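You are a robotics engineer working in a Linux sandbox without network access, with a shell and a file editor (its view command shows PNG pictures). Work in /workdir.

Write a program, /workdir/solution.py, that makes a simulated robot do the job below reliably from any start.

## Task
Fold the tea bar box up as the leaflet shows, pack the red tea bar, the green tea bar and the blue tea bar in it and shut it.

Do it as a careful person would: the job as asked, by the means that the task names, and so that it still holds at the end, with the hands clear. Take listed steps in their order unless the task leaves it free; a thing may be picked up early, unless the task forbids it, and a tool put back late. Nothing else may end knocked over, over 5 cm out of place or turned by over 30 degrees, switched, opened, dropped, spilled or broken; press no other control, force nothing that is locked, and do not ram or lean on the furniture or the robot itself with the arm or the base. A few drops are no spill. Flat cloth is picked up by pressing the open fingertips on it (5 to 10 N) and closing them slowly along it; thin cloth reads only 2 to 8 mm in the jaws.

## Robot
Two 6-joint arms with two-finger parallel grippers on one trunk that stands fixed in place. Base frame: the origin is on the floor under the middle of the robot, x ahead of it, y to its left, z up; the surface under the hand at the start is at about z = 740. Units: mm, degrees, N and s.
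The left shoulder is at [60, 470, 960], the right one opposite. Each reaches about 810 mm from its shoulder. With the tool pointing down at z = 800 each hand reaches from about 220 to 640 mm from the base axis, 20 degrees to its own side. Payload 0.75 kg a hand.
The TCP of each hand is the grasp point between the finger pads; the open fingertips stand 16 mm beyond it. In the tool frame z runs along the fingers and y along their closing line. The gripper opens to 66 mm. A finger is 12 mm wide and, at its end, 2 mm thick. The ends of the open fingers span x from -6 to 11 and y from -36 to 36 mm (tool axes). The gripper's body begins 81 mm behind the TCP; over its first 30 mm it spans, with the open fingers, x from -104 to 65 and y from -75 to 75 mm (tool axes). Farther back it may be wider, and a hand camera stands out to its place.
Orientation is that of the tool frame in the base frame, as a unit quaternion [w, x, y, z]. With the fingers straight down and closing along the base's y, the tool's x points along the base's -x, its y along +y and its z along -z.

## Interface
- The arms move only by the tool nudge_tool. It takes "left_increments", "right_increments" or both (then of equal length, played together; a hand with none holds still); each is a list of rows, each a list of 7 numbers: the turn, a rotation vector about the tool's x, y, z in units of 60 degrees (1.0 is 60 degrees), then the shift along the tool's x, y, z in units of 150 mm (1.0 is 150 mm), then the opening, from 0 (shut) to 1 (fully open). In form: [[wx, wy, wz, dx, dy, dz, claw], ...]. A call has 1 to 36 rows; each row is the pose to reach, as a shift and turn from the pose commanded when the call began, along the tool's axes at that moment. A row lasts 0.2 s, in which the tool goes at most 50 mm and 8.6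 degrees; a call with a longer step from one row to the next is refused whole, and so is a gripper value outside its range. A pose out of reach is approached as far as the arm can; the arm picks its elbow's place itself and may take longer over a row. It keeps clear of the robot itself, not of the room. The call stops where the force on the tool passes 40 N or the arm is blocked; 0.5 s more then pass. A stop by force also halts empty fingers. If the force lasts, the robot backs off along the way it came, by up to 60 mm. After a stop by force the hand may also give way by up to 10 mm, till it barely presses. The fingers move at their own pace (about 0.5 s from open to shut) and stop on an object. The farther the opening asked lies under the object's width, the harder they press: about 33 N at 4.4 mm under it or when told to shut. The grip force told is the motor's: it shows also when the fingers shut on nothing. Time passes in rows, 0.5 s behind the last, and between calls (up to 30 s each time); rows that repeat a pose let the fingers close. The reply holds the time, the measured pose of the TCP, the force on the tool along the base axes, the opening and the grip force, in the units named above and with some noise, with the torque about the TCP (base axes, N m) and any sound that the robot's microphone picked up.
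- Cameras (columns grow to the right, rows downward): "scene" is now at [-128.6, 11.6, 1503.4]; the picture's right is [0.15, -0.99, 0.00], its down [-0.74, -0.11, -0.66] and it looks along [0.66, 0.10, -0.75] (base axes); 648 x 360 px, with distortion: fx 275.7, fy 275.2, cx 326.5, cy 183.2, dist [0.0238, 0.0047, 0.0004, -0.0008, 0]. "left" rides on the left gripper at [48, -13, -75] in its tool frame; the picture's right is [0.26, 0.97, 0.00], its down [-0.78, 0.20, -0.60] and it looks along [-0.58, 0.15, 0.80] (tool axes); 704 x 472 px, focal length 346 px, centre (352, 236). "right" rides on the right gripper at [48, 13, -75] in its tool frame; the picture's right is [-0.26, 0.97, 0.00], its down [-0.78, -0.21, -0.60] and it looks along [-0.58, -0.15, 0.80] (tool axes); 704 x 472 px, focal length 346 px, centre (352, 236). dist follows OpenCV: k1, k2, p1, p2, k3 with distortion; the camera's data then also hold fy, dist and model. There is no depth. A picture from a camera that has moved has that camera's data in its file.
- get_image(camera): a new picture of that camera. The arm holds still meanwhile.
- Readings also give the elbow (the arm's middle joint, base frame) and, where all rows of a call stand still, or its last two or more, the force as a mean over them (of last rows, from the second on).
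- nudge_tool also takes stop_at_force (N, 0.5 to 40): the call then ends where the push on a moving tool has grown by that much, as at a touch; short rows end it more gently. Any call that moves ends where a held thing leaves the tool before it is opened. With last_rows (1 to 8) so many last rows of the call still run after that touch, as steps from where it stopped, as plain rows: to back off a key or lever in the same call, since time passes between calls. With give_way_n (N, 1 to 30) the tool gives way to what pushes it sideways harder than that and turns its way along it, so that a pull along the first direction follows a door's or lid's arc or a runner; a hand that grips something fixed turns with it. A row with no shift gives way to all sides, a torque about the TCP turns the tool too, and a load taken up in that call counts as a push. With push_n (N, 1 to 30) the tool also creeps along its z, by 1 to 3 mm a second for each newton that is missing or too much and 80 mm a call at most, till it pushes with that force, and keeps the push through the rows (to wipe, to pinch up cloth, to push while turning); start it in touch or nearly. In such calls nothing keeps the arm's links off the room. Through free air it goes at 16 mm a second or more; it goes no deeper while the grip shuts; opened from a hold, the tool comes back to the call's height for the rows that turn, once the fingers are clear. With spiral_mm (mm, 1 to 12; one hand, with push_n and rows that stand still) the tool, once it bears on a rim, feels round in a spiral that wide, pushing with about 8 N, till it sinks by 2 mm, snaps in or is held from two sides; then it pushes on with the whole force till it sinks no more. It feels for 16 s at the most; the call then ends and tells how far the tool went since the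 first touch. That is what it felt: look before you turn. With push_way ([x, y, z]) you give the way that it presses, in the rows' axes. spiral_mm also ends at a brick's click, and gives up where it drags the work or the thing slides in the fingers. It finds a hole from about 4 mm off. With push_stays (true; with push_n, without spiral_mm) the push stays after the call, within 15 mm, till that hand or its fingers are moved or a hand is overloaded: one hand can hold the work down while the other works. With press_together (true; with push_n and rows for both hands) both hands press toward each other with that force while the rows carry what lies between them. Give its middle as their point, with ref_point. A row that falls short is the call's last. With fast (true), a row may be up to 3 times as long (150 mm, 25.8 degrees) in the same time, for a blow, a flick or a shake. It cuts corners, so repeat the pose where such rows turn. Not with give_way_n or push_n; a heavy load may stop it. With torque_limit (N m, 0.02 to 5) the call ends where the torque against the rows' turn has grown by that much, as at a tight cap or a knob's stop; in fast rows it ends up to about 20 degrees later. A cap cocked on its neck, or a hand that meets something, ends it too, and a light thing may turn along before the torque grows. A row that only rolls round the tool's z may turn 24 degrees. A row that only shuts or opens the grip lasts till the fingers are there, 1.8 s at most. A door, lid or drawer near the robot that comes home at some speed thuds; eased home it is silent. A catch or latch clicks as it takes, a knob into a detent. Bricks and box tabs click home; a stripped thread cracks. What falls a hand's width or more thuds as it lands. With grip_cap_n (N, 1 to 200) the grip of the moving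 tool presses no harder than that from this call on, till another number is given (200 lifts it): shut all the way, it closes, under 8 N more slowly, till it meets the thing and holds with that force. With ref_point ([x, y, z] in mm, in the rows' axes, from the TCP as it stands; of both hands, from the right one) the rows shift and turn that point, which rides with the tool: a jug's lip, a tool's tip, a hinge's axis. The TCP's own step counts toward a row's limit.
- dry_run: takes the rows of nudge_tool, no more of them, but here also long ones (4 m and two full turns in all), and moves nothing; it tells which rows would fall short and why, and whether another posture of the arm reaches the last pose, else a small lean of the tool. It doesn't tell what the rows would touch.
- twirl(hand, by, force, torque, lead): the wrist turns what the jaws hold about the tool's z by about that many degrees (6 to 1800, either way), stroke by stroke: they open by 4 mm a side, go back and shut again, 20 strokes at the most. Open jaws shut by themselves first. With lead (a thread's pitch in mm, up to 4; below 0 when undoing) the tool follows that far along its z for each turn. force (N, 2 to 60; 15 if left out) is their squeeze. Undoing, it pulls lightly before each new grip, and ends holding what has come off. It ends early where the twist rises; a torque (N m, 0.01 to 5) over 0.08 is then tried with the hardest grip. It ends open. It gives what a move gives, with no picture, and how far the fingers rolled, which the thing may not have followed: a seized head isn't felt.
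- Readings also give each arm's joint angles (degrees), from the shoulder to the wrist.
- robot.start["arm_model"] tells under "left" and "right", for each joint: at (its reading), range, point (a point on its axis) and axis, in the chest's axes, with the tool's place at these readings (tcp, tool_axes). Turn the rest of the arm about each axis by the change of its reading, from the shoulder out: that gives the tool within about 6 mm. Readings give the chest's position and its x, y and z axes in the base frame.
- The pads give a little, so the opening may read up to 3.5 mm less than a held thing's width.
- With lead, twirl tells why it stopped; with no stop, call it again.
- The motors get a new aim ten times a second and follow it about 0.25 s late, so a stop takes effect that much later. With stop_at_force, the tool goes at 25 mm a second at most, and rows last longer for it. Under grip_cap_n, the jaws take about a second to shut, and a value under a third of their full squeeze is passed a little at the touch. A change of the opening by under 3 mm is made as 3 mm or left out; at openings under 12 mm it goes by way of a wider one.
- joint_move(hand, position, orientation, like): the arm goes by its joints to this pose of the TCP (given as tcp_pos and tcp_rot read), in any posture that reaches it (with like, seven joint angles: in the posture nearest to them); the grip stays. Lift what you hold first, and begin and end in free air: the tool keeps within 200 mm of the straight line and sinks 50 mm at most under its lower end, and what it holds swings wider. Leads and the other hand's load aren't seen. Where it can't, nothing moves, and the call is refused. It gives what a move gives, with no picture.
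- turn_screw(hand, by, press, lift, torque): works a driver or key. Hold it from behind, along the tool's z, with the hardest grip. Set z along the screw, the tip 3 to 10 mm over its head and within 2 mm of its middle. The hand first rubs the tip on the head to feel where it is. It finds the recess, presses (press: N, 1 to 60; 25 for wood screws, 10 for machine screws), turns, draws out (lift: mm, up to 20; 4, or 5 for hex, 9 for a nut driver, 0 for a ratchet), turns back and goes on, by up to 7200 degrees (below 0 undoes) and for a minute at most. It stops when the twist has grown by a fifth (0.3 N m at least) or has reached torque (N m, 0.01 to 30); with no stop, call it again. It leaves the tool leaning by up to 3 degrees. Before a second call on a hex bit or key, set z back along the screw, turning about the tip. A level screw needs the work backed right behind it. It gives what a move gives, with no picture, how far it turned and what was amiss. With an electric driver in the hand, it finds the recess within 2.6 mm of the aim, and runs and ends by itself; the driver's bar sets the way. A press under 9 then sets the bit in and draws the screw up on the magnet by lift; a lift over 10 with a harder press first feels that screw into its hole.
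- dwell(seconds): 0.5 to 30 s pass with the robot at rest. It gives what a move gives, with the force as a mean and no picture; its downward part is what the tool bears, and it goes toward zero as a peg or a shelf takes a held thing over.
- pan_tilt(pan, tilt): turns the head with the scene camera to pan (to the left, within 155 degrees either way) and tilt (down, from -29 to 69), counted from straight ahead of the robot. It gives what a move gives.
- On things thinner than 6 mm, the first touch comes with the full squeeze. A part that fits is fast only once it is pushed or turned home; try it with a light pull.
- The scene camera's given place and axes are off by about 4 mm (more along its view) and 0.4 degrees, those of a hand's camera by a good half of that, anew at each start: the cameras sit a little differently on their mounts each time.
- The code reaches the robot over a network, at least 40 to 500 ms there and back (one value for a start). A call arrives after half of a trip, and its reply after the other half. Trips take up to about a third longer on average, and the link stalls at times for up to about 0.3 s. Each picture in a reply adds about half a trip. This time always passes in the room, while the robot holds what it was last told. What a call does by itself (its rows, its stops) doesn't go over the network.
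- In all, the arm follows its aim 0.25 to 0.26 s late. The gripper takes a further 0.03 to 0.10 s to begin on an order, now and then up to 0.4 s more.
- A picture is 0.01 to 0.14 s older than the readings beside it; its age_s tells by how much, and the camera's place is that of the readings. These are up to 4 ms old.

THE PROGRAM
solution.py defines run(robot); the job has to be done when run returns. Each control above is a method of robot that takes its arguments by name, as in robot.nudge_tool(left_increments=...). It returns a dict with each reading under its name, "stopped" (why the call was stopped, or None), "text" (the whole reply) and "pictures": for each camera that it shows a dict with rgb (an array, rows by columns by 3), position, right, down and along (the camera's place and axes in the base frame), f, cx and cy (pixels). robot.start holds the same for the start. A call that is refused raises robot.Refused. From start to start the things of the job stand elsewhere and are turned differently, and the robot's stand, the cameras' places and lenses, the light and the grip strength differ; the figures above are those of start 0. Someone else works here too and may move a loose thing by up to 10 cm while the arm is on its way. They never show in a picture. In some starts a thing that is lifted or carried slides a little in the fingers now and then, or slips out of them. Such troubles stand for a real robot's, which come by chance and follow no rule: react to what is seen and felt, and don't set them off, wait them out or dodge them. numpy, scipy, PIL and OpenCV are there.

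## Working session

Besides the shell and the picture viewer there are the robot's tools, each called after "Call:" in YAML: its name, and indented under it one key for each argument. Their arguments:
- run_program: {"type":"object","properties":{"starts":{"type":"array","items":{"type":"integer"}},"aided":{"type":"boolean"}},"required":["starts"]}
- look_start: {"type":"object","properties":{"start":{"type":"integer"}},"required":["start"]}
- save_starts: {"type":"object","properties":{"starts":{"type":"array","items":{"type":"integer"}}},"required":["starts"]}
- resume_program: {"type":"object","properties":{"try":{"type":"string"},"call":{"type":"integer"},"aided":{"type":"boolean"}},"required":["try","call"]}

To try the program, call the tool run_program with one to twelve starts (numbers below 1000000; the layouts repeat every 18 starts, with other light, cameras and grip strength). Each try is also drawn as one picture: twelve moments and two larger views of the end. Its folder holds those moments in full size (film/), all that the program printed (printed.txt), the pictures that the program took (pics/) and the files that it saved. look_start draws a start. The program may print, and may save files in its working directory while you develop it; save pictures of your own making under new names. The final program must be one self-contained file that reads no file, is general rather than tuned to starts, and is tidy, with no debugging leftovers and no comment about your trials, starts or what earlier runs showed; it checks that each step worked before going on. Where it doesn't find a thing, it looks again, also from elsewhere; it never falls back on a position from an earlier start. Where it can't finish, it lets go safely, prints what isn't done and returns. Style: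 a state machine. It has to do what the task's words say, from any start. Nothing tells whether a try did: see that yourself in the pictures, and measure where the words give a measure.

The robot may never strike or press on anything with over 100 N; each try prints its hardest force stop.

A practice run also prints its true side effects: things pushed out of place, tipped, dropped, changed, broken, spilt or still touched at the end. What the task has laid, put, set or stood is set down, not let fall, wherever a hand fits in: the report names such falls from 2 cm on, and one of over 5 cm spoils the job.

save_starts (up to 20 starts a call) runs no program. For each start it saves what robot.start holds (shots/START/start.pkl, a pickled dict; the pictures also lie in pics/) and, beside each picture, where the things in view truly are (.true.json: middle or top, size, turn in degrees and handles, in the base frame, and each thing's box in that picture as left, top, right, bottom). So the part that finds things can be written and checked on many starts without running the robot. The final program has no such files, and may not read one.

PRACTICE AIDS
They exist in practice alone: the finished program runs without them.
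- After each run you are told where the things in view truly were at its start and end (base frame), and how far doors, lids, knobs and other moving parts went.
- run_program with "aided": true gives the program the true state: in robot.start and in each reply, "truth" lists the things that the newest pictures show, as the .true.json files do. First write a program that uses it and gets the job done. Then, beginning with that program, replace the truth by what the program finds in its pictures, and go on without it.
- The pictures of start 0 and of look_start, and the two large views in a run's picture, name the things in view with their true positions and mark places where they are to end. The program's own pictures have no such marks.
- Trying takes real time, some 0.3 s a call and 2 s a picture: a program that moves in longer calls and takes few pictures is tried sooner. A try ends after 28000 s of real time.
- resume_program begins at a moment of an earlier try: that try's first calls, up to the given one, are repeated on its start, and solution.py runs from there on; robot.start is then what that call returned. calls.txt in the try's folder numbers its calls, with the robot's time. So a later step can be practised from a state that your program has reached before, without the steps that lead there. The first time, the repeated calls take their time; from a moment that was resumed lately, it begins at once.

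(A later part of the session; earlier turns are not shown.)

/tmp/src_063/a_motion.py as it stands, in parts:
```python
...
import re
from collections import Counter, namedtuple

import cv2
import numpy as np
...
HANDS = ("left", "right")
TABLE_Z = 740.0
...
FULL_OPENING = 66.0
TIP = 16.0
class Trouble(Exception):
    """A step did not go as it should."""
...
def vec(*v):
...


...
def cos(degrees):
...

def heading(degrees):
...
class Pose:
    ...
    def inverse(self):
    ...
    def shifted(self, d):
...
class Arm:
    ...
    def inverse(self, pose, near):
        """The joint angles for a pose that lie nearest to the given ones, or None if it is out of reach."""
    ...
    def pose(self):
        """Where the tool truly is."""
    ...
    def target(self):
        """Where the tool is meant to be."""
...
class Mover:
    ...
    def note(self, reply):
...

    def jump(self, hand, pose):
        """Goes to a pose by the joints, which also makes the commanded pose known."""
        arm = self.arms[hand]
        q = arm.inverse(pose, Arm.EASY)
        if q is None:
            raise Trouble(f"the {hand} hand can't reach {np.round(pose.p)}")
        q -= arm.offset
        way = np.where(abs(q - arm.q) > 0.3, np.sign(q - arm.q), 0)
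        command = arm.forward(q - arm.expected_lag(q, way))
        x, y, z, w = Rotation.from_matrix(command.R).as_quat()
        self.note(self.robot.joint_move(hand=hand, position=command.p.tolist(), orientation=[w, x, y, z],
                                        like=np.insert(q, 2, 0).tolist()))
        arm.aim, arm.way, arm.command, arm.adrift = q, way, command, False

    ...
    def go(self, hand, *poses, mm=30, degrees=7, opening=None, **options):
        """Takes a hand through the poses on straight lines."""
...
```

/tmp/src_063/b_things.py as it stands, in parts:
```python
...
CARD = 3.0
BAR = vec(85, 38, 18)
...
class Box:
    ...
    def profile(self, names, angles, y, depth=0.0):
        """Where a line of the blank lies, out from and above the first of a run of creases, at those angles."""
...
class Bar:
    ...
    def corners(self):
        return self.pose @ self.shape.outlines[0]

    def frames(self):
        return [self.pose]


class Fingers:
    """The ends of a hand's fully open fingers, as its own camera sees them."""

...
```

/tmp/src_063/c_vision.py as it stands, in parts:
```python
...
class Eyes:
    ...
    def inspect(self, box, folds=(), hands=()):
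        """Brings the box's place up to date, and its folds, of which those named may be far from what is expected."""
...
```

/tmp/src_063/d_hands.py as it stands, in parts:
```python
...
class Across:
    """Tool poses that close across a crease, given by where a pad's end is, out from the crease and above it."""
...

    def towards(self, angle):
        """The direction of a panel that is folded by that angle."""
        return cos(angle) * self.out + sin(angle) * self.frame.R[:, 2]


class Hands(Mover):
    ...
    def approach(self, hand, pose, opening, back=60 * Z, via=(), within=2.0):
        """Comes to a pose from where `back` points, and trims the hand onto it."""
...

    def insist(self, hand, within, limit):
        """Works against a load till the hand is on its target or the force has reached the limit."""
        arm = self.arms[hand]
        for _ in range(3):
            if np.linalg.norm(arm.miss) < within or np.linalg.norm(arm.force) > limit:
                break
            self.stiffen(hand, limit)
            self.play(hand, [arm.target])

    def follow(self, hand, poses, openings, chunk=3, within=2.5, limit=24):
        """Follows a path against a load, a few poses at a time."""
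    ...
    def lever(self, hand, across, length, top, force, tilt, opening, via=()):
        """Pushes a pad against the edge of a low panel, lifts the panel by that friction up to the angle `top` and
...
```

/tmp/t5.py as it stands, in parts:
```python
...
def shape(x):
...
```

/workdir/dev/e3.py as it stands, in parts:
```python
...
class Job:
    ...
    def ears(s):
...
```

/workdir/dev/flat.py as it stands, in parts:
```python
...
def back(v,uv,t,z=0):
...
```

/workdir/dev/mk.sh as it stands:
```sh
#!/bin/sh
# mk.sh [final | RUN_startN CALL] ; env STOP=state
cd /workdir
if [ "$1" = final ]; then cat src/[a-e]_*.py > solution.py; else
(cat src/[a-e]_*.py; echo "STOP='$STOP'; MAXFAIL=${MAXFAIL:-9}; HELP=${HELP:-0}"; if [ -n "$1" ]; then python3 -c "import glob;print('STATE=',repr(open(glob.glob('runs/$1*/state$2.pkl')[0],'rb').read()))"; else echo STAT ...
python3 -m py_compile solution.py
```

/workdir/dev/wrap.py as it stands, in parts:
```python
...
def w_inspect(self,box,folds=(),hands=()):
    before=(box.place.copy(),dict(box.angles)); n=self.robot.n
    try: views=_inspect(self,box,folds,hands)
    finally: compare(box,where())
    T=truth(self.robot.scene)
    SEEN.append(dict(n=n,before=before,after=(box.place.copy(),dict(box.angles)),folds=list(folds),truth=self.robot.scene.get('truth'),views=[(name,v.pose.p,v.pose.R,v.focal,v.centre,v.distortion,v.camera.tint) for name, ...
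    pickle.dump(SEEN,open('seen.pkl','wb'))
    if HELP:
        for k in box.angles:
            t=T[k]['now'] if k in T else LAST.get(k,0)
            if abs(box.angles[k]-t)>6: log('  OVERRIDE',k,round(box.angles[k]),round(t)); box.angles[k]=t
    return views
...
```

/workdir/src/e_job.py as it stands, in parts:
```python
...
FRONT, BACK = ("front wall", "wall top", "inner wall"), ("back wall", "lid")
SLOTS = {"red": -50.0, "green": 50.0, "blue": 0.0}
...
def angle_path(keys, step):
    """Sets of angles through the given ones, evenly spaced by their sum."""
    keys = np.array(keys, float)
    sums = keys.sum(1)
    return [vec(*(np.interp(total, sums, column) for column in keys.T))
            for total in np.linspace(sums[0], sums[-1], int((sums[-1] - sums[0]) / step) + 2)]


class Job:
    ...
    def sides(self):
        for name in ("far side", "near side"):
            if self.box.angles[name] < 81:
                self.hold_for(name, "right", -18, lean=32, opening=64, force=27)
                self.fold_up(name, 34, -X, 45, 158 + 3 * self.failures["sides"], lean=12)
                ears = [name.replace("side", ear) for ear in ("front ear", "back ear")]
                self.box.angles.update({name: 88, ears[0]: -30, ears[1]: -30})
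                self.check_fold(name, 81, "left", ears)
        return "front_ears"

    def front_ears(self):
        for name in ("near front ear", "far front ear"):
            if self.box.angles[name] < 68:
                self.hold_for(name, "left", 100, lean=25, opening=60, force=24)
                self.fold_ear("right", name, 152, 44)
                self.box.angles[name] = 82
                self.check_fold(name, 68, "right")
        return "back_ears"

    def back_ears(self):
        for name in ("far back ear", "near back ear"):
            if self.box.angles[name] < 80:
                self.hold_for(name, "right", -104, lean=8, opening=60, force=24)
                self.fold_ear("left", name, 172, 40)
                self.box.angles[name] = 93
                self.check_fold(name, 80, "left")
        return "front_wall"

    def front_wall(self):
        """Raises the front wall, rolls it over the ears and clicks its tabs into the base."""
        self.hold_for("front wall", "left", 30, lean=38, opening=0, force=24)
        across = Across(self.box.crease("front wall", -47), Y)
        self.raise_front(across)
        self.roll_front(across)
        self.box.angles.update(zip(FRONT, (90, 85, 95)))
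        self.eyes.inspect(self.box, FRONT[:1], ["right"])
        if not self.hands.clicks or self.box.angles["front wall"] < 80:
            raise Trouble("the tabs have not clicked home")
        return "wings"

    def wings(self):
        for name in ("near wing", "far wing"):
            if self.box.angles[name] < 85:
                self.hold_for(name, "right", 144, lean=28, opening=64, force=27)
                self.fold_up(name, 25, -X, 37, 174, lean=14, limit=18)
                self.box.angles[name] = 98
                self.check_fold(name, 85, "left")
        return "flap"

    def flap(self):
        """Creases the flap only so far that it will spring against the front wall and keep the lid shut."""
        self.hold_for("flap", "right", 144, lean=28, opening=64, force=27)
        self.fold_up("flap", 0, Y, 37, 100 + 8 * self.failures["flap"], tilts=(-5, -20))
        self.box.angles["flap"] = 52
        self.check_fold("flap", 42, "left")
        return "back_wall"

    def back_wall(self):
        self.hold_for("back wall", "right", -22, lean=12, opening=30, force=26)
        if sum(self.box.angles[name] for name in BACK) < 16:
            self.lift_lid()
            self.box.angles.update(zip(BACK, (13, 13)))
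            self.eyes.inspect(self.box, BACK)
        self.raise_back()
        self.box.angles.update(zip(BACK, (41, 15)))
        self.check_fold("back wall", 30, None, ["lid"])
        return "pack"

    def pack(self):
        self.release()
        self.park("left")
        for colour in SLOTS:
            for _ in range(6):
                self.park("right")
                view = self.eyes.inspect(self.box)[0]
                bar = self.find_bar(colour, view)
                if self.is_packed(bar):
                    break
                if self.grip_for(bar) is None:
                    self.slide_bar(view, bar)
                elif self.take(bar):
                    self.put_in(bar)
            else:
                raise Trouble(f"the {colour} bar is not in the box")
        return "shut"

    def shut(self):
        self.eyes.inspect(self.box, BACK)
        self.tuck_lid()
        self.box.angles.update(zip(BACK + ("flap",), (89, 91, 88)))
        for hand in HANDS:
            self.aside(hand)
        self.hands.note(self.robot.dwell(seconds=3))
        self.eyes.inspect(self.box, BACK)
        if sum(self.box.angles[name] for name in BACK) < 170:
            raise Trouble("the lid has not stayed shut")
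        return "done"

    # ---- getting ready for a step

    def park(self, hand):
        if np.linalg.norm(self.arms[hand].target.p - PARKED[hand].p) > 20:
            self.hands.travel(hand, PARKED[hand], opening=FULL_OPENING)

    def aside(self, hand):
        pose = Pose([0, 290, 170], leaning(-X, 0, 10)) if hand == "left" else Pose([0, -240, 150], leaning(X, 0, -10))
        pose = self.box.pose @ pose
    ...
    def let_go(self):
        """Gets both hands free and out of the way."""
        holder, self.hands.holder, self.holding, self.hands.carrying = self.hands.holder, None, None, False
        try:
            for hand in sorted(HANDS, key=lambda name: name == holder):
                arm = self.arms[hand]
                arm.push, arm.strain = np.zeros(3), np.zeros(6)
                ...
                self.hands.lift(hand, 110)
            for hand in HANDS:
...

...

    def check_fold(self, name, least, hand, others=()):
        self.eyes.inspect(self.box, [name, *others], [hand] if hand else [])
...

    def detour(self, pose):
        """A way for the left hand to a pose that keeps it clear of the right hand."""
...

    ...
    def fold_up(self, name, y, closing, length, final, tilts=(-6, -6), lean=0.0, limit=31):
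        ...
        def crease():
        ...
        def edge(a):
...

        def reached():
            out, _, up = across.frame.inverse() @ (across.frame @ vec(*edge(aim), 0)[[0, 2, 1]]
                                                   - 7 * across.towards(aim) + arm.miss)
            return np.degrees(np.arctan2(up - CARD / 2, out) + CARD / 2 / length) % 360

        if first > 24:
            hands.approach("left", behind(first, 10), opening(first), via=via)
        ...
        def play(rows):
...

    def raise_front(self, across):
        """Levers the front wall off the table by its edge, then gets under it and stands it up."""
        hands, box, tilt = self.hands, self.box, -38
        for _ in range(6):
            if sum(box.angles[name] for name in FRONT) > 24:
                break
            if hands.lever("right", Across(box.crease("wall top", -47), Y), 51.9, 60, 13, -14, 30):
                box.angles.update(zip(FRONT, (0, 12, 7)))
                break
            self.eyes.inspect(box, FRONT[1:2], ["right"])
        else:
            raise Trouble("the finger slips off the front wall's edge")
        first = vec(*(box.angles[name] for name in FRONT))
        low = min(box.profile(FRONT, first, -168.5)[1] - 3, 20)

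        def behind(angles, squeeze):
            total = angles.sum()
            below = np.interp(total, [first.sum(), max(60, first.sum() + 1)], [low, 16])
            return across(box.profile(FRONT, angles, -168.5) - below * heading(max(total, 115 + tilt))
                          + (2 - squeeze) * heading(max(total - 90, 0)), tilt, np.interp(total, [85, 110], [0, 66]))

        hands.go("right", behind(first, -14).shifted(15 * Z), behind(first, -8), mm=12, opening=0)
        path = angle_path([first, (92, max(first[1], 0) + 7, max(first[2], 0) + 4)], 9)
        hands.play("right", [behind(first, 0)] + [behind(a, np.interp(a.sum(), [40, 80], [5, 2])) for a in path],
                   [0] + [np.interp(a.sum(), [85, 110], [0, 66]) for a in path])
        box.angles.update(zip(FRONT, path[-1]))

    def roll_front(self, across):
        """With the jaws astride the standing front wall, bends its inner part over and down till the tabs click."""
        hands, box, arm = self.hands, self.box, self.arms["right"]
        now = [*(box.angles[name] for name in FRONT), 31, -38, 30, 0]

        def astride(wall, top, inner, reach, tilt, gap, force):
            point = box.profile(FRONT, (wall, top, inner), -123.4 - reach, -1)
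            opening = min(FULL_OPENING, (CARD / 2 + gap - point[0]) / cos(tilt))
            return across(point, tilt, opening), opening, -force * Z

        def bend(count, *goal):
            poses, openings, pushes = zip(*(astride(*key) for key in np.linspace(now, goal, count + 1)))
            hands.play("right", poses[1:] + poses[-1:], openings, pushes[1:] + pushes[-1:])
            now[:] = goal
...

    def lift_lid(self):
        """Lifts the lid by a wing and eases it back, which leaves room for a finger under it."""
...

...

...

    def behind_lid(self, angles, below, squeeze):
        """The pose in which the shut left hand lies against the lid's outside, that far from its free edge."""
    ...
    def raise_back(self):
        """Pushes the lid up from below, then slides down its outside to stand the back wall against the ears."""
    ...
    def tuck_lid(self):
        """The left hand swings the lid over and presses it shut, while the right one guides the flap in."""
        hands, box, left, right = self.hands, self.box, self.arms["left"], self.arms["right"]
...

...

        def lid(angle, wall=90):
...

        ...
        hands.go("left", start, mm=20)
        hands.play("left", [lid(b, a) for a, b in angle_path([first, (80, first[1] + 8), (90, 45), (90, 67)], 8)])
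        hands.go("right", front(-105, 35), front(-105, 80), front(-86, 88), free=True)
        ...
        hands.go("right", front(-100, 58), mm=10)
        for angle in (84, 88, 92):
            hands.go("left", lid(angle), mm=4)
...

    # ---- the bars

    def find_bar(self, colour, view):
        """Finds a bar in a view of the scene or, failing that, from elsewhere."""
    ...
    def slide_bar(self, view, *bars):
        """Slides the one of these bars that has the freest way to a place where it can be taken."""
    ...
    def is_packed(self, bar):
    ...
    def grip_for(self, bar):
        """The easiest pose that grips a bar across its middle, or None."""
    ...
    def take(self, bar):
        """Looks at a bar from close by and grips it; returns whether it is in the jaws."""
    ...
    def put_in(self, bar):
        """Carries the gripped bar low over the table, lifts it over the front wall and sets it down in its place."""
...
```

```bash
cd /workdir; grep -nE "FS=(14[0-9]|8[0-9])" runs/060_start3/log.txt | head -8 | cut -c1-220; diff /tmp/src_063/e_job.py src/e_job.py | head -5
```

```text
124:201 #123 fold_up/follow/insist L(51,40,22) e(9,3,7) F(11,7,24) w24 | FS=141 FBE=-13 
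133:218 #133 fold_up/lever/rise L(-93,37,27) e(-5,0,-10) F(-12,-1,-0) w66 R(0,-20,4) e(0,-1,-1) F(4,0,26) w64 | NS=30 FS=84 FBE=-4 
179:304 #181 back_ears/fold_ear L(69,87,86) e(0,1,0) F(0,0,-2) w61 | FS=84 
232:399 #233 raise_front/lever/rise L(0,31,5) e(0,-1,0) F(3,3,21) w0 R(-54,-124,52) e(-9,21,8) F(0,-1,-3) w30 | FW=25 WT=21 IW=8 FS=81 FFE=67 
237:409 #238 raise_front/lever/rise L(0,31,5) e(0,-1,0) F(1,5,24) w0 R(-56,-120,55) e(-11,25,11) F(1,-2,-4) w30 | FW=30 WT=20 IW=7 FS=80 
412a413
>         now = [*(box.angles[name] for name in FRONT), 31, -38, 30, 0]
414,419c415,423
<         def astride(angles):
<             total = angles.sum()
```

```bash
cd /workdir; python3 - <<'E'
s=open('src/e_job.py').read()
def rep(a,b,n=1):
    global s
    assert s.count(a)>=1,a
    s=s.replace(a,b)
def block(start,end,new):
    global s
    a=s.index(start); b=s.index(end,a); s=s[:a]+new+s[b:]

rep('''    """Sets of angles through the given ones, evenly spaced by their sum."""
    keys = np.array(keys, float)
''','''    """Sets of angles from the first given one through those that lie beyond it, evenly spaced by their sum."""
    keys = np.array([keys[0]] + [key for key in keys[1:] if sum(key) > sum(keys[0])], float)
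''')
rep('''            if self.box.angles[name] < 81:''','''            if self.box.angles[name] < 79:''')
rep('''                self.box.angles.update({name: 88, ears[0]: -30, ears[1]: -30})
                self.check_fold(name, 81, "left", ears)''','''                self.check_fold({name: 86, ears[0]: -30, ears[1]: -30}, 79, "left")''')
rep('''                self.box.angles[name] = 82
                self.check_fold(name, 68, "right")''','''                self.check_fold({name: 83}, 68, "right")''')
rep('''                self.box.angles[name] = 93
                self.check_fold(name, 80, "left")''','''                self.check_fold({name: 93}, 80, "left")''')
block('''        self.raise_front(across)
        self.roll_front(across)''','''    def wings(self):''','''        if self.box.angles["front wall"] < 78 or self.folded(FRONT) < 230:
            self.roll_front(across)
        else:
            self.hands.approach("right", across((CARD / 2 - 17, 8), 2, 24), 24, 80 * Z)
        self.seat_front(across)
        self.check_fold(dict(zip(FRONT, (90, 80, 100))), 78, "right", 1)
        if not self.hands.clicks:
            raise Trouble("the tabs have not clicked home")
        self.box.angles.update({"near side": 89, "far side": 89, "near front ear": 90, "far front ear": 90})
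        return "wings"

''')
rep('''            if self.box.angles[name] < 85:''','''            if self.box.angles[name] < 82:''')
rep('''                self.box.angles[name] = 98
                self.check_fold(name, 85, "left")''','''                self.check_fold({name: 92}, 82, "left")''')
rep('''100 + 8 * self.failures["flap"], tilts=(-5, -20))
        self.box.angles["flap"] = 52
        self.check_fold("flap", 42, "left")''','''108 + 6 * self.failures["flap"], tilts=(-5, -20))
        self.check_fold({"flap": 51}, 42, "left")''')
block('''        if sum(self.box.angles[name] for name in BACK) < 16:''','''    def pack(self):''','''        self.eyes.inspect(self.box, BACK)
        if self.folded(BACK) < 11:
            self.lift_lid()
            self.box.angles.update(zip(BACK, (15, 3)))
            self.eyes.inspect(self.box, BACK)
            if self.folded(BACK) < 11:
                raise Trouble("the lid has not come off the table")
        self.raise_back()
        self.check_fold(dict(zip(BACK, (41, 15))), 30)
        return "pack"

''')
block('''        for colour in SLOTS:
            for _ in range(6):''','''    # ---- getting ready for a step''','''        for colour in SLOTS:
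            for _ in range(8):
                self.park("right")
                view = self.eyes.inspect(self.box)[0]
                bar = self.find_bar(colour, view)
                if self.is_packed(bar):
                    break
                others = [self.eyes.find_bar(other, [view]) for other in SLOTS if other != colour]
                if self.grip_for(bar) is None or any(other and bar.is_hemmed_by(other) for other in others):
                    self.slide_bar(view, bar)
                elif self.take(bar):
                    self.put_in(bar)
            else:
                raise Trouble(f"the {colour} bar is not in the box")
        return "shut"

    def shut(self):
        self.eyes.inspect(self.box, BACK)
        if self.folded(BACK) < 160:
            self.tuck_lid()
        else:
            self.hands.approach("left", self.behind_lid((90, self.folded(BACK) - 90), 30, -8), 0)
        self.press_lid()
        for hand in HANDS:
            self.aside(hand)
        self.hands.wait(4)
        self.box.angles.update(zip(BACK + ("flap",), (89, 91, 88)))
        self.eyes.inspect(self.box, BACK)
        if self.folded(BACK) < 160:
            self.box.angles.update(zip(BACK + ("flap",), (45, 42, 52)))
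        if self.folded(BACK) < 174:
            raise Trouble("the lid has not stayed shut")
        return "done"

''')
block('''    def check_fold(self''','''    def detour(self''','''    def folded(self, names):
        return sum(self.box.angles[name] for name in names)

    def check_fold(self, expected, least, hand=None, count=3):
        """Looks at a fold and those that go with it; an overfolded panel is given time to spring back."""
        name, angle = next(iter(expected.items()))
        for _ in range(5):
            self.box.angles.update(expected)
            self.eyes.inspect(self.box, list(expected)[:count], [hand] if hand else [])
            if self.box.angles[name] < angle + 20:
                break
            self.hands.wait(4)
        else:
            self.box.angles.update(expected)
        if self.box.angles[name] < least:
            raise Trouble(f"the {name} stands at {self.box.angles[name]:.0f} degrees only")

''')
block('''        def reached():''','''        if first > 24:''','''        def reached():
            out, up = edge(aim) - 7 * heading(aim) + across.split(arm.miss)
            return np.degrees(np.arctan2(up - CARD / 2, out) + CARD / 2 / length) % 360

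''')
block('''    def raise_front(self, across):''','''    def lift_lid(self):''','''    def raise_front(self, across):
        """Levers the front wall off the table by its edge, then gets under it and stands it up.
        Returns the angles at which the finger then holds it."""
        hands, box, tilt = self.hands, self.box, -38
        for _ in range(6):
            if self.folded(FRONT) > 14:
                break
            if hands.lever("right", Across(box.crease("wall top", -47), Y), 51.9, 60, 13, -14, 30):
                box.angles.update(zip(FRONT, (0, 15, 4)))
                break
            self.eyes.inspect(box, FRONT[1:2], ["right"])
        else:
            raise Trouble("the finger slips off the front wall's edge")
        first = vec(*(box.angles[name] for name in FRONT))
        low = min(box.profile(FRONT, first, -168.5)[1] - 3, 20)

        def behind(angles, squeeze):
            total = angles.sum()
            below = np.interp(total, [first.sum(), max(60, first.sum() + 1)], [low, 16])
            return across(box.profile(FRONT, angles, -168.5) - below * heading(max(total, 115 + tilt))
                          + (2 - squeeze) * heading(max(total - 90, 0)), tilt, np.interp(total, [85, 110], [0, 66]))

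        if np.linalg.norm(self.arms["right"].target.p - behind(first, 0).p) > 70:
            hands.approach("right", behind(first, -14).shifted(15 * Z), 0, 40 * (Z + across.out), within=4)
        hands.go("right", behind(first, -14).shifted(15 * Z), behind(first, -8), mm=12, opening=0)
        path = angle_path([first, (92, max(first[1], 0) + 7, max(first[2], 0) + 4)], 9)
        box.angles["front wall"] = 44
        hands.play("right", [behind(first, 0)] + [behind(a, np.interp(a.sum(), [40, 80], [5, 2])) for a in path],
                   [0] + [np.interp(a.sum(), [85, 110], [0, 66]) for a in path])
        return path[-1]

    def roll_front(self, across):
        """Stands the front wall up and, with the jaws astride it, bends its inner part over the ears and down."""
        hands, box, arm = self.hands, self.box, self.arms["right"]

        def astride(wall, top, inner, reach, tilt, gap, force):
            point = box.profile(FRONT, (wall, top, inner), -123.4 - reach, -1)
            opening = min(FULL_OPENING, (CARD / 2 + gap - point[0]) / cos(tilt))
            return across(point, tilt, opening), opening, -force * Z

        def bend(count, *goal):
            poses, openings, pushes = zip(*(astride(*key) for key in np.linspace(now, goal, count + 1)))
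            hands.play("right", poses[1:] + poses[-1:], openings, pushes[1:] + pushes[-1:])
            now[:] = goal

        if self.folded(FRONT[1:]) < 60:
            now = [*self.raise_front(across), 31, -38, 30, 0]
            bend(5, 92, 42, 24, 33, -38, 24, 2)
            bend(4, 91, 52, 36, 33, -36, 0, 4)
            hands.insist("right", 2.5, 12)
        else:
            now = [90, 52, 36, 33, -36, 0, 4]
            behind = [across((out, up), -38, FULL_OPENING, True) for out, up in ((44, 18), (20, 20), (CARD / 2, 24))]
            hands.approach("right", behind[0], FULL_OPENING, 50 * Z + 45 * across.out, within=4)
            hands.go("right", *behind[1:], mm=7)
            hands.go("right", astride(*now)[0], mm=5, opening=astride(*now)[1])
        box.angles.update(zip(FRONT, (48, 45, 30)))
        bend(7, 90, 56, 36, 8, -36, 0, 11)
        bend(3, 90, 88, 34, 8, -36, 0, 14 + 6 * min(self.failures["front_wall"], 2))
        arm.strain = np.zeros(6)
        bend(7, 90, 90, 42, 37, -5, 0, 3)
        arm.push = np.zeros(3)
        deep = (38, 18), (37, 13), (34, 9), (32, 6)
        hands.follow("right", [across((CARD / 2 - opening, height), 2, opening) for opening, height in deep],
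                     [opening for opening, _ in deep], chunk=2, within=1.5, limit=16)

    def seat_front(self, across):
        """Squeezes the inner wall against the front wall and draws it down till its tabs click into the base."""
        hands, arm = self.hands, self.arms["right"]

        def pinch(opening, height):
            return across((CARD / 2 - opening, height), 2, opening)

        openings = np.linspace(min(arm.opening, 29), 11, 7)
        hands.play("right", [pinch(opening, 8) for opening in (*openings, 10, 10, 10)],
                   (*openings[:4], 14, 8, 0, 0, 0, 0))
        for force in (10, 16, 22):
            if hands.clicks < 2 and arm.width < 14:
                arm.push = -force * Z
                hands.play("right", [pinch(10, height) for height in (6, 4, 3, 3, 3)], 0, grip_cap_n=7)
        arm.push, opening = np.zeros(3), max(arm.width, 9) + 13
        hands.play("right", [pinch(opening - 10, 4)] * 3 + [pinch(opening - 6, height) for height in (10, 30, 60, 90)],
                   opening, grip_cap_n=200)

''')
rep('''        hands.play("left", [lid(b, a) for a, b in angle_path([first, (80, first[1] + 8), (90, 45), (90, 67)], 8)])''',
'''        keys = first, (80, min(first[1] + 8, 58)), (90, min(first[1] + 30, 62)), (90, 67)
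        hands.play("left", [lid(b, a) for a, b in angle_path(keys, 8)])''')
rep('''        """The left hand swings the lid over and presses it shut, while the right one guides the flap in."""''',
'''        """The left hand swings the lid over, while the right one guides the flap in behind the front wall."""''')
block('''        for angle in (84, 88, 92):''','''    # ---- the bars''','''
    def press_lid(self):
        hands, arm = self.hands, self.arms["left"]
        for angle in (84, 88, 92):
            hands.go("left", self.behind_lid((90, angle), 30, 1), mm=4)
        hands.go("left", arm.target.shifted(18 * Z), mm=3)
        hands.go("left", arm.target.shifted(60 * (self.box.pose.R @ Y + Z)))

''')
rep('''        holder, self.hands.holder, self.holding, self.hands.carrying = self.hands.holder, None, None, False
        try:
''','''        holder, self.hands.holder, self.holding = self.hands.holder, None, None
        try:
            if self.hands.carrying:
                self.hands.set_down("right")
''')
open('src/e_job.py','w').write(s)

s=open('src/d_hands.py').read()
rep('''    def towards(self, angle):''','''    def split(self, v):
        """A vector's parts out from the crease and up."""
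        return (v @ self.frame.R)[[0, 2]]

    def towards(self, angle):''')
rep('''    def insist(self, hand, within, limit):''','''    def set_down(self, hand):
        """Lowers what a hand carries till it rests on something."""
        arm, self.carrying = self.arms[hand], False
        height = (arm.target @ (TIP * Z))[2] - TABLE_Z
        with suppress(Trouble):
            self.go(hand, arm.target.shifted((4 - height) * Z), mm=5, stop_at_force=8)

    def insist(self, hand, within, limit):''')
open('src/d_hands.py','w').write(s)

s=open('src/a_motion.py').read()
rep('''from collections import Counter, namedtuple
''','''from collections import Counter, namedtuple
from contextlib import suppress
''')
rep('''    def jump(self, hand, pose):''','''    def wait(self, seconds):
        self.note(self.robot.dwell(seconds=seconds))

    def jump(self, hand, pose):''')
open('src/a_motion.py','w').write(s)

s=open('src/b_things.py').read()
rep('''        return self.pose @ self.shape.outlines[0]

''','''        return self.pose @ self.shape.outlines[0]

    def is_hemmed_by(self, other):
        """Whether another bar lies where the fingers have to come down to grip this one."""
        fingers = self.pose @ np.array([(x, y, 0) for x in (-12, 0, 12) for y in (-37, -25, 25, 37)], float)
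        return (abs(other.pose.inverse() @ fingers)[:, :2] < BAR[:2] / 2).all(1).any()

''')
open('src/b_things.py','w').write(s)

s=open('dev/wrap.py').read()
rep('''            t=T[k]['now'] if k in T else LAST.get(k,0)
            if abs''','''            t=T[k]['now'] if k in T else box.angles[k]
            if abs''')
open('dev/wrap.py','w').write(s)
E
grep -n "clicks" src/*.py; cat dev/fake2.py | head -70; cat dev/l.sh
```

```text
src/a_motion.py:245:        self.clicks = 0
src/a_motion.py:252:        self.clicks += reply["text"].count("click")
src/e_job.py:123:        """Raises the front wall, rolls it over the ears and clicks its tabs into the base."""
src/e_job.py:132:        if not self.hands.clicks:
src/e_job.py:480:            if hands.clicks < 2 and arm.width < 14:
"""offline: perfect tracking and sight; reports reach and clearances"""
import pickle,sys,os,json
os.chdir('/tmp')
exec(''.join(open(f'/workdir/src/{f}.py').read() for f in('a_motion','b_things','c_vision','d_hands','e_job')))
src=open('/workdir/dev/exp.py').read(); exec(src[src.index('from scipy.spatial import cKDTree'):src.index('CLEAR={}')])
np.set_printoptions(precision=0,suppress=True)
def panel_points(box,st=7):
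    out=[]; P=box.panel_poses()
    for k,p in PANELS.items():
        if k not in G:
            o=np.array(p.outline); g=np.stack(np.meshgrid(np.arange(o[:,0].min(),o[:,0].max()+1,st),np.arange(o[:,1].min(),o[:,1].max()+1,st)),-1).reshape(-1,2)
            g=g[[cv2.pointPolygonTest(o.astype('f4'),(float(a),float(b)),False)>=0 for a,b in g]]
            e=np.concatenate([np.linspace(a,b,int(np.linalg.norm(a-b)/st)+2) for a,b in zip(o,np.roll(o,1,0))]); g=np.r_[g,e]; G[k]=np.c_[g,np.full(len(g),1.5)]
        out.append(P[k]@G[k])
    return np.concatenate(out)
G={}; W={}; ROWS=[0,0]
LIM=dict(hands=20,table=20,platform=14,box=10,wrist=14,elbow=25,roll=8,leaf=5,tips=3)
def where():
    f=sys._getframe(2); out=[]
    while f:
        if f.f_code.co_name not in('play','go','fsend','run','<module>'): out.append(f.f_code.co_name)
        f=f.f_back
    return '/'.join(out[::-1])
def fsend(self,steps,**o):
    n=max(map(len,steps.values())); w=where(); bp=panel_points(job.box); bp=bp[bp[:,2]>748]; tree=cKDTree(bp) if len(bp) else None
    ROWS[0]+=1; ROWS[1]+=len(next(iter(self.within_limits({h:p+p[-1:]*(n-len(p)) for h,p in steps.items()},o.get('fast')).values())))
    for k in range(1,n):
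        cur={h:steps[h][min(k,len(steps[h])-1)] if h in steps else Step(a.aim,0,0,a.opening) for h,a in self.arms.items()}
        P={h:hand_points(a,a.forward(cur[h].q+a.offset),cur[h].opening,cur[h].q+a.offset) for h,a in self.arms.items()}
        B=np.concatenate([P[h][0][P[h][1]:] for h in steps]); F=np.concatenate([P[h][0][:P[h][1]] for h in steps])
        L=B[(abs(B[:,1]-200)<220)&(B[:,2]<1010)]
        v=dict(hands=cKDTree(P['left'][0]).query(P['right'][0],distance_upper_bound=60)[0].min(),table=B[:,2].min()-740,platform=np.hypot(np.maximum(B[:,0]-165,0),np.maximum(B[:,2]-850,0)).min(),
           box=tree.query(B,distance_upper_bound=60)[0].min() if tree else 99,wrist=min(cur[h].q[4] for h in steps),elbow=min(cur[h].q[2] for h in steps),roll=min(175-abs(cur[h].q[5]) for h in steps),
           leaf=((job.room or 600)+.51*(L[:,2]-740)-L[:,0]).min(initial=99),tips=tree.query(F,distance_upper_bound=60)[0].min() if tree and o.get('fast') else 99)
        for key,x in v.items():
            if x<LIM[key]: W.setdefault(w,{})[key]=min(W.get(w,{}).get(key,99),round(x))
    for h in steps:
        a=self.arms[h]; a.aim,a.way,a.command,a.opening=steps[h][-1]; a.q=a.aim.copy(); a.force=-a.push; a.width=max(a.opening,37.5 if 'take' in w or 'put_in' in w else 0)
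    self.clicks=2; return True
def fjump(self,h,pose):
    a=self.arms[h]; a.aim=a.inverse(pose,Arm.EASY); a.q=a.aim.copy(); a.command=pose; a.adrift=False
Mover.send=fsend; Mover.jump=fjump; Mover.note=lambda s,r:None
def scene():
    v=View(Camera(None),S['pictures']['scene']); v.camera.mount[:]=0
    t=v.masks['table']|v.masks['card']|(v.masks['dark']&(painted(v.light.shape,[v.pixels(np.array([[225,-400,740],[720,-400,740],[720,400,740],[225,400,740]]))])>0))
    for b in BARS0: t|=cv2.dilate(v.cover(b),np.ones((9,9)))>0
    for b in [*BARS.values(),job.box]: t&=v.cover(b)==0
    v.masks['table']=t; return v
Eyes.look=lambda s,n: scene() if n=='scene' else None
Eyes.find_blank=lambda s:(job.box,View(Camera(None),S['pictures']['scene']))
Eyes.calibrate=lambda *a:None
Eyes.inspect=lambda s,*a:[scene()]
Eyes.find_bar=lambda s,c,v:BARS[c]
adjust=lambda *a:99
_put=Job.put_in
def put(s,bar):
    _put(s,bar); bar.place[:]=*(s.box.pose@vec(SLOTS[bar.colour],4,0))[:2],90
Job.put_in=put
_dp=Hands.drag_path; DP=[0]
def dp(s,h,t,spots,goal,o):
    DP[0]=t,goal; return _dp(s,h,t,spots,goal,o)
Hands.drag_path=dp
_slide=Hands.drag
def slide(s,paths,*a):
    t,goal=DP[0]; p=t.place.copy(); _slide(s,paths,*a); t.place[:]=goal; N.append(f'{t.colour}{len(paths)}{p}>{goal}')
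    if t.colour!='card':
        for o in BARS.values():
            if o is not t:
                d=min(cKDTree(o.pose@o.shape.points).query(lying(q)@t.shape.points)[0].min() for q in np.linspace(p,goal,20))
                if d<22: N.append(f'(gap {d:.0f})')
#!/bin/sh
# l.sh RUN_start FROM [N] : log from a pattern on, without trims
sed -n "/$2/,\$p" /workdir/runs/$1/log.txt | grep -v -E "settle|let_go|aside/travel|park/travel" | sed -E 's/^[0-9]+ #//; s/ [a-z_]+\/([a-z_]+\/[a-z_]+) / \1 /; s/,741,|,742,/,/; s/ \| *$//' | cut -c1-${W:-170} | head -${3:-40}
```

```bash
cd /workdir; timeout 550 python3 dev/fake2.py all 1 13 2>&1 | cut -c1-220 | tail -50
```

```text
== 1 The box is folded, packed and shut.
 room 588.0 [228, 1705] red1[ 267. -215. -123.]>[ 292. -244. -123.] blue1[ 485. -170.  144.]>[ 404. -244.  144.] (gap 18) card2[388. 113.  14.]>[382.  66.   0.] card1[382.  66.   0.]>[382. -50.   0.]
     sides/fold_up/lever {'hands': 19}
     sides/fold_up {'hands': 18}
     front_wall/roll_front/follow {'hands': 14}
     front_wall/seat_front {'hands': 17}
     back_wall/raise_back {'box': 2}
     shut/tuck_lid/approach {'tips': 2}
     shut/tuck_lid {'box': 2}
     shut/aside/travel {'box': 0, 'tips': 1}
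== 13 The box is folded, packed and shut.
 room 504.0 [273, 2036] blue1[ 488. -203.  143.]>[ 492. -244.  143.] green1[ 337. -198. -144.]>[ 292. -244. -144.] (gap 2) card1[267.  55.  34.]>[350.  66.  34.] card2[350.  66.  34.]>[350.  66.   0.] card1[350.  66.   0
     sides/fold_up/lever {'hands': 19}
     sides/fold_up {'hands': 18}
     front_wall/roll_front/follow {'hands': 14}
     front_wall/seat_front {'hands': 17}
     back_wall/raise_back {'box': 2}
     shut/tuck_lid/approach {'tips': 2}
     shut/tuck_lid {'box': 2}
     shut/aside/travel {'box': 0, 'tips': 1}
```

```bash
cd /workdir; MAXFAIL=3 dev/mk.sh; cp -r src /tmp/src_065
```

```text
(no output)
```

Call:
run_program:
  starts: [0,2,3,4,5,7,8,9,13,17]
  aided: true

```text
start 0: the program ran to its end; ended at 933 s after 528 calls; force stops 1, the hardest at 40 N; side effects: none; picture: runs/065_start0/film.png
truly, at the start (base frame, mm): tea bar box middle [400.0, 58.0, 741.0], turned -9.0 degrees; tea bar middle [568.0, -317.0, 749.0], turned 29.0 degrees; tea bar box inside top [400.0, 60.0, 743.0], turned -9.0 degrees; tea bar middle [413.0, -242.0, 749.0], turned 169.0 degrees; tea bar middle [632.0, -202.0, 749.0], turned -165.0 degrees; tea bar box inner wall middle [378.0, -86.0, 741.0], turned to 0.0 degrees (shut 90.0, open 0.0); tea bar box wall top middle [382.0, -61.0, 741.0], turned to -0.0 degrees (shut 90.0, open 0.0); tea bar box left side middle [292.0, 74.0, 741.0], turned to 0.0 degrees (shut 90.0, open 0.0); tea bar box front wall middle [386.0, -35.0, 741.0], turned to -0.0 degrees (shut 90.0, open 0.0); tea bar box right front ear middle [493.0, -54.0, 741.0], turned to -0.0 degrees (shut 90.0, open 0.0); tea bar box left back ear middle [306.0, 167.0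, 741.0], turned to 0.0 degrees (shut 90.0, open 0.0); tea bar box left front ear middle [278.0, -21.0, 741.0], turned to -0.0 degrees (shut 90.0, open 0.0); tea bar box back wall middle [414.0, 151.0, 741.0], turned to -0.0 degrees (shut 90.0, open 0.0); tea bar box left lid wing middle [330.0, 257.0, 741.0], turned to 0.0 degrees (shut 90.0, open 0.0); tea bar box lid middle [428.0, 239.0, 741.0], turned to -0.0 degrees (shut 90.0, open 0.0); tea bar box right side middle [508.0, 42.0, 741.0], turned to 0.0 degrees (shut 90.0, open 0.0)
truly, at the end (base frame, mm): tea bar box middle [398.0, -10.0, 741.0], turned 0.0 degrees; tea bar middle [348.0, -16.0, 752.0], turned -91.0 degrees; tea bar box inside top [398.0, -8.0, 743.0], turned 0.0 degrees; tea bar middle [445.0, -13.0, 752.0], turned 89.0 degrees; tea bar middle [396.0, -17.0, 752.0], turned 89.0 degrees; tea bar box wall top middle [398.0, -78.0, 787.0], turned to 81.4 degrees (shut 90.0, open 0.0); tea bar box inner wall middle [398.0, -74.0, 765.0], turned to 97.5 degrees (shut 90.0, open 0.0); tea bar box left lid wing middle [316.0, 58.0, 841.0], turned to 90.4 degrees (shut 90.0, open 0.0); tea bar box lid middle [398.0, 75.0, 842.0], turned to 51.5 degrees (shut 90.0, open 0.0); tea bar box lid flap middle [398.0, 45.0, 917.0], turned to 41.4 degrees (shut 90.0, open 0.0); tea bar box left side middle [311.0, -10.0, 764.0], turned to 88.9 degrees (shut 90.0, open 0.0); tea bar box back wall middle [398.0, 76.0, 759.0], turned to 51.5 degrees (shut 90.0, open 0.0); tea bar box right lid wing middle [479.0, 58.0, 841.0], turned to 91.7 degrees (shut 90.0, open 0.0); tea bar box right back ear middle [459.0, 59.0, 764.0], turned to 89.4 degrees (shut 90.0, open 0.0); tea bar box right side middle [484.0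, -10.0, 764.0], turned to 89.9 degrees (shut 90.0, open 0.0)
truly, parts that move: tea bar box inner wall turns from 90 (shut) to 0 (open) degrees: 0 at the start, 0 to 109.3 on the way, 97.5 at the end; tea bar box wall top turns from 90 (shut) to 0 (open) degrees: -0 at the start, -0 to 97.2 on the way, 81.4 at the end; tea bar box left side turns from 90 (shut) to 0 (open) degrees: 0 at the start, 0 to 136.2 on the way, 88.9 at the end; tea bar box front wall turns from 90 (shut) to 0 (open) degrees: -0 at the start, -0.1 to 91.6 on the way, 89.4 at the end; tea bar box right front ear turns from 90 (shut) to 0 (open) degrees: -0 at the start, -35.5 to 152.7 on the way, 89.6 at the end; tea bar box left back ear turns from 90 (shut) to 0 (open) degrees: 0 at the start, -3.7 to 171.2 on the way, 93.8 at the end; tea bar box left front ear turns from 90 (shut) to 0 (open) degrees: -0 at the start, -3.8 to 154 on the way, 89.6 at the end; tea bar box back wall turns from 90 (shut) to 0 (open) degrees: -0 at the start, -0.1 to 90.7 on the way, 51.5 at the end
sides: stopped in row 8 (right hand): the force on the tool passed its limit at 40 N (the readings are from after the stop); the commanded pose is now the measured one
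sides: the far side stands at 71 degrees only
shut: the lid has not stayed shut
shut: the lid has not stayed shut
shut: the lid has not stayed shut

start 2: the program ran to its end; ended at 850 s after 489 calls; force stops 1, the hardest at 40 N; side effects: none; picture: runs/065_start2/film.png
truly, at the start (base frame, mm): tea bar box middle [389.0, 95.0, 741.0], turned -15.0 degrees; tea bar middle [337.0, -179.0, 749.0], turned 78.0 degrees; tea bar box inside top [389.0, 97.0, 743.0], turned -15.0 degrees; tea bar middle [648.0, -231.0, 749.0], turned -93.0 degrees; tea bar middle [455.0, -183.0, 749.0], turned 139.0 degrees; tea bar box left side middle [283.0, 123.0, 741.0], turned to 0.0 degrees (shut 90.0, open 0.0); tea bar box left front ear middle [258.0, 30.0, 741.0], turned to -0.0 degrees (shut 90.0, open 0.0); tea bar box left back ear middle [308.0, 214.0, 741.0], turned to 0.0 degrees (shut 90.0, open 0.0); tea bar box front wall middle [364.0, 4.0, 741.0], turned to -0.0 degrees (shut 90.0, open 0.0); tea bar box wall top middle [358.0, -21.0, 741.0], turned to -0.0 degrees (shut 90.0, open 0.0); tea bar box inner wall middle [351.0, -46.0, 741.0], turned to 0.0 degrees (shut 90.0, open 0.0); tea bar box back wall middle [413.0, 186.0, 741.0], turned to -0.0 degrees (shut 90.0, open 0.0); tea bar box left lid wing middle [341.0, 300.0, 741.0], turned to 0.0 degrees (shut 90.0, open 0.0); tea bar box right side middle [494.0, 67.0, 741.0], turned to 0.0 degrees (shut 90.0, open 0.0); tea bar box right front ear middle [469.0, -27.0, 741.0], turned to -0.0 degrees (shut 90.0, open 0.0); tea bar box lid middle [436.0, 272.0, 741.0], turned to -0.0 degrees (shut 90.0, open 0.0)
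truly, at the end (base frame, mm): tea bar box middle [421.0, -43.0, 741.0], turned -13.0 degrees; tea bar middle [369.0, -37.0, 752.0], turned 76.0 degrees; tea bar box inside top [421.0, -42.0, 743.0], turned -13.0 degrees; tea bar middle [467.0, -61.0, 752.0], turned -104.0 degrees; tea bar middle [418.0, -47.0, 752.0], turned 76.0 degrees; tea bar box wall top middle [406.0, -110.0, 787.0], turned to 82.5 degrees (shut 90.0, open 0.0); tea bar box left side middle [336.0, -25.0, 764.0], turned to 89.4 degrees (shut 90.0, open 0.0); tea bar box left lid wing middle [355.0, 39.0, 840.0], turned to 89.5 degrees (shut 90.0, open 0.0); tea bar box lid flap middle [432.0, 8.0, 917.0], turned to 39.0 degrees (shut 90.0, open 0.0); tea bar box lid middle [439.0, 38.0, 841.0], turned to 52.7 degrees (shut 90.0, open 0.0); tea bar box right side middle [506.0, -62.0, 764.0], turned to 89.5 degrees (shut 90.0, open 0.0); tea bar box right lid wing middle [516.0, 3.0, 840.0], turned to 88.2 degrees (shut 90.0, open 0.0); tea bar box back wall middle [440.0, 40.0, 759.0], turned to 51.4 degrees (shut 90.0, open 0.0)
truly, parts that move: tea bar box left side turns from 90 (shut) to 0 (open) degrees: 0 at the start, 0 to 149.4 on the way, 89.4 at the end; tea bar box left front ear turns from 90 (shut) to 0 (open) degrees: -0 at the start, -36.1 to 157.1 on the way, 89.6 at the end; tea bar box left back ear turns from 90 (shut) to 0 (open) degrees: 0 at the start, -36 to 172 on the way, 93 at the end; tea bar box front wall turns from 90 (shut) to 0 (open) degrees: -0 at the start, -0 to 91.5 on the way, 89.4 at the end; tea bar box wall top turns from 90 (shut) to 0 (open) degrees: -0 at the start, -0.2 to 86.2 on the way, 82.5 at the end; tea bar box inner wall turns from 90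 (shut) to 0 (open) degrees: 0 at the start, 0 to 109.1 on the way, 96.5 at the end; tea bar box back wall turns from 90 (shut) to 0 (open) degrees: -0 at the start, -0.6 to 90.6 on the way, 51.4 at the end; tea bar box left lid wing turns from 90 (shut) to 0 (open) degrees: 0 at the start, 0 to 172 on the way, 89.5 at the end
sides: stopped in row 4 (right hand): the force on the tool passed its limit at 40 N (the readings are from after the stop); the commanded pose is now the measured one
front_wall: the tabs have not clicked home
shut: the lid has not stayed shut
shut: the lid has not stayed shut
shut: the lid has not stayed shut

start 3: the program ran to its end; ended at 941 s after 549 calls; force stops 0; side effects: none; picture: runs/065_start3/film.png
truly, at the start (base frame, mm): tea bar box middle [415.0, 97.0, 741.0], turned -14.0 degrees; tea bar middle [296.0, -107.0, 749.0], turned -26.0 degrees; tea bar box inside top [415.0, 99.0, 743.0], turned -14.0 degrees; tea bar middle [571.0, -37.0, 749.0], turned -122.0 degrees; tea bar middle [445.0, -132.0, 749.0], turned 116.0 degrees; tea bar box left side middle [309.0, 123.0, 741.0], turned to 0.0 degrees (shut 90.0, open 0.0); tea bar box left front ear middle [286.0, 29.0, 741.0], turned to -0.0 degrees (shut 90.0, open 0.0); tea bar box left back ear middle [331.0, 214.0, 741.0], turned to 0.0 degrees (shut 90.0, open 0.0); tea bar box front wall middle [392.0, 5.0, 741.0], turned to -0.0 degrees (shut 90.0, open 0.0); tea bar box back wall middle [437.0, 189.0, 741.0], turned to -0.0 degrees (shut 90.0, open 0.0); tea bar box wall top middle [386.0, -20.0, 741.0], turned to -0.0 degrees (shut 90.0, open 0.0); tea bar box inner wall middle [380.0, -45.0, 741.0], turned to 0.0 degrees (shut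 90.0, open 0.0); tea bar box left lid wing middle [363.0, 301.0, 741.0], turned to 0.0 degrees (shut 90.0, open 0.0); tea bar box right side middle [521.0, 71.0, 741.0], turned to 0.0 degrees (shut 90.0, open 0.0); tea bar box lid middle [458.0, 275.0, 741.0], turned to -0.0 degrees (shut 90.0, open 0.0); tea bar box right front ear middle [498.0, -23.0, 741.0], turned to -0.0 degrees (shut 90.0, open 0.0)
truly, at the end (base frame, mm): tea bar box middle [409.0, -34.0, 741.0], turned -9.0 degrees; tea bar middle [356.0, -31.0, 752.0], turned -99.0 degrees; tea bar box inside top [409.0, -33.0, 743.0], turned -9.0 degrees; tea bar middle [453.0, -46.0, 752.0], turned 80.0 degrees; tea bar middle [407.0, -42.0, 752.0], turned 81.0 degrees; tea bar box wall top middle [398.0, -102.0, 787.0], turned to 81.5 degrees (shut 90.0, open 0.0); tea bar box front wall middle [397.0, -105.0, 764.0], turned to 89.4 degrees (shut 90.0, open 0.0); tea bar box inner wall middle [398.0, -98.0, 765.0], turned to 97.5 degrees (shut 90.0, open 0.0); tea bar box left lid wing middle [338.0, 45.0, 840.0], turned to 89.0 degrees (shut 90.0, open 0.0); tea bar box left side middle [323.0, -20.0, 764.0], turned to 90.1 degrees (shut 90.0, open 0.0); tea bar box lid flap middle [418.0, 20.0, 918.0], turned to 37.6 degrees (shut 90.0, open 0.0); tea bar box lid middle [422.0, 49.0, 842.0], turned to 51.8 degrees (shut 90.0, open 0.0); tea bar box right side middle [494.0, -48.0, 764.0], turned to 90.2 degrees (shut 90.0, open 0.0); tea bar box back wall middle [422.0, 50.0, 759.0], turned to 51.4 degrees (shut 90.0, open 0.0); leaflet middle [687.0, 341.0, 873.0], turned -74.0 degrees; tea bar box right lid wing middle [501.0, 19.0, 840.0], turned to 88.2 degrees (shut 90.0, open 0.0)
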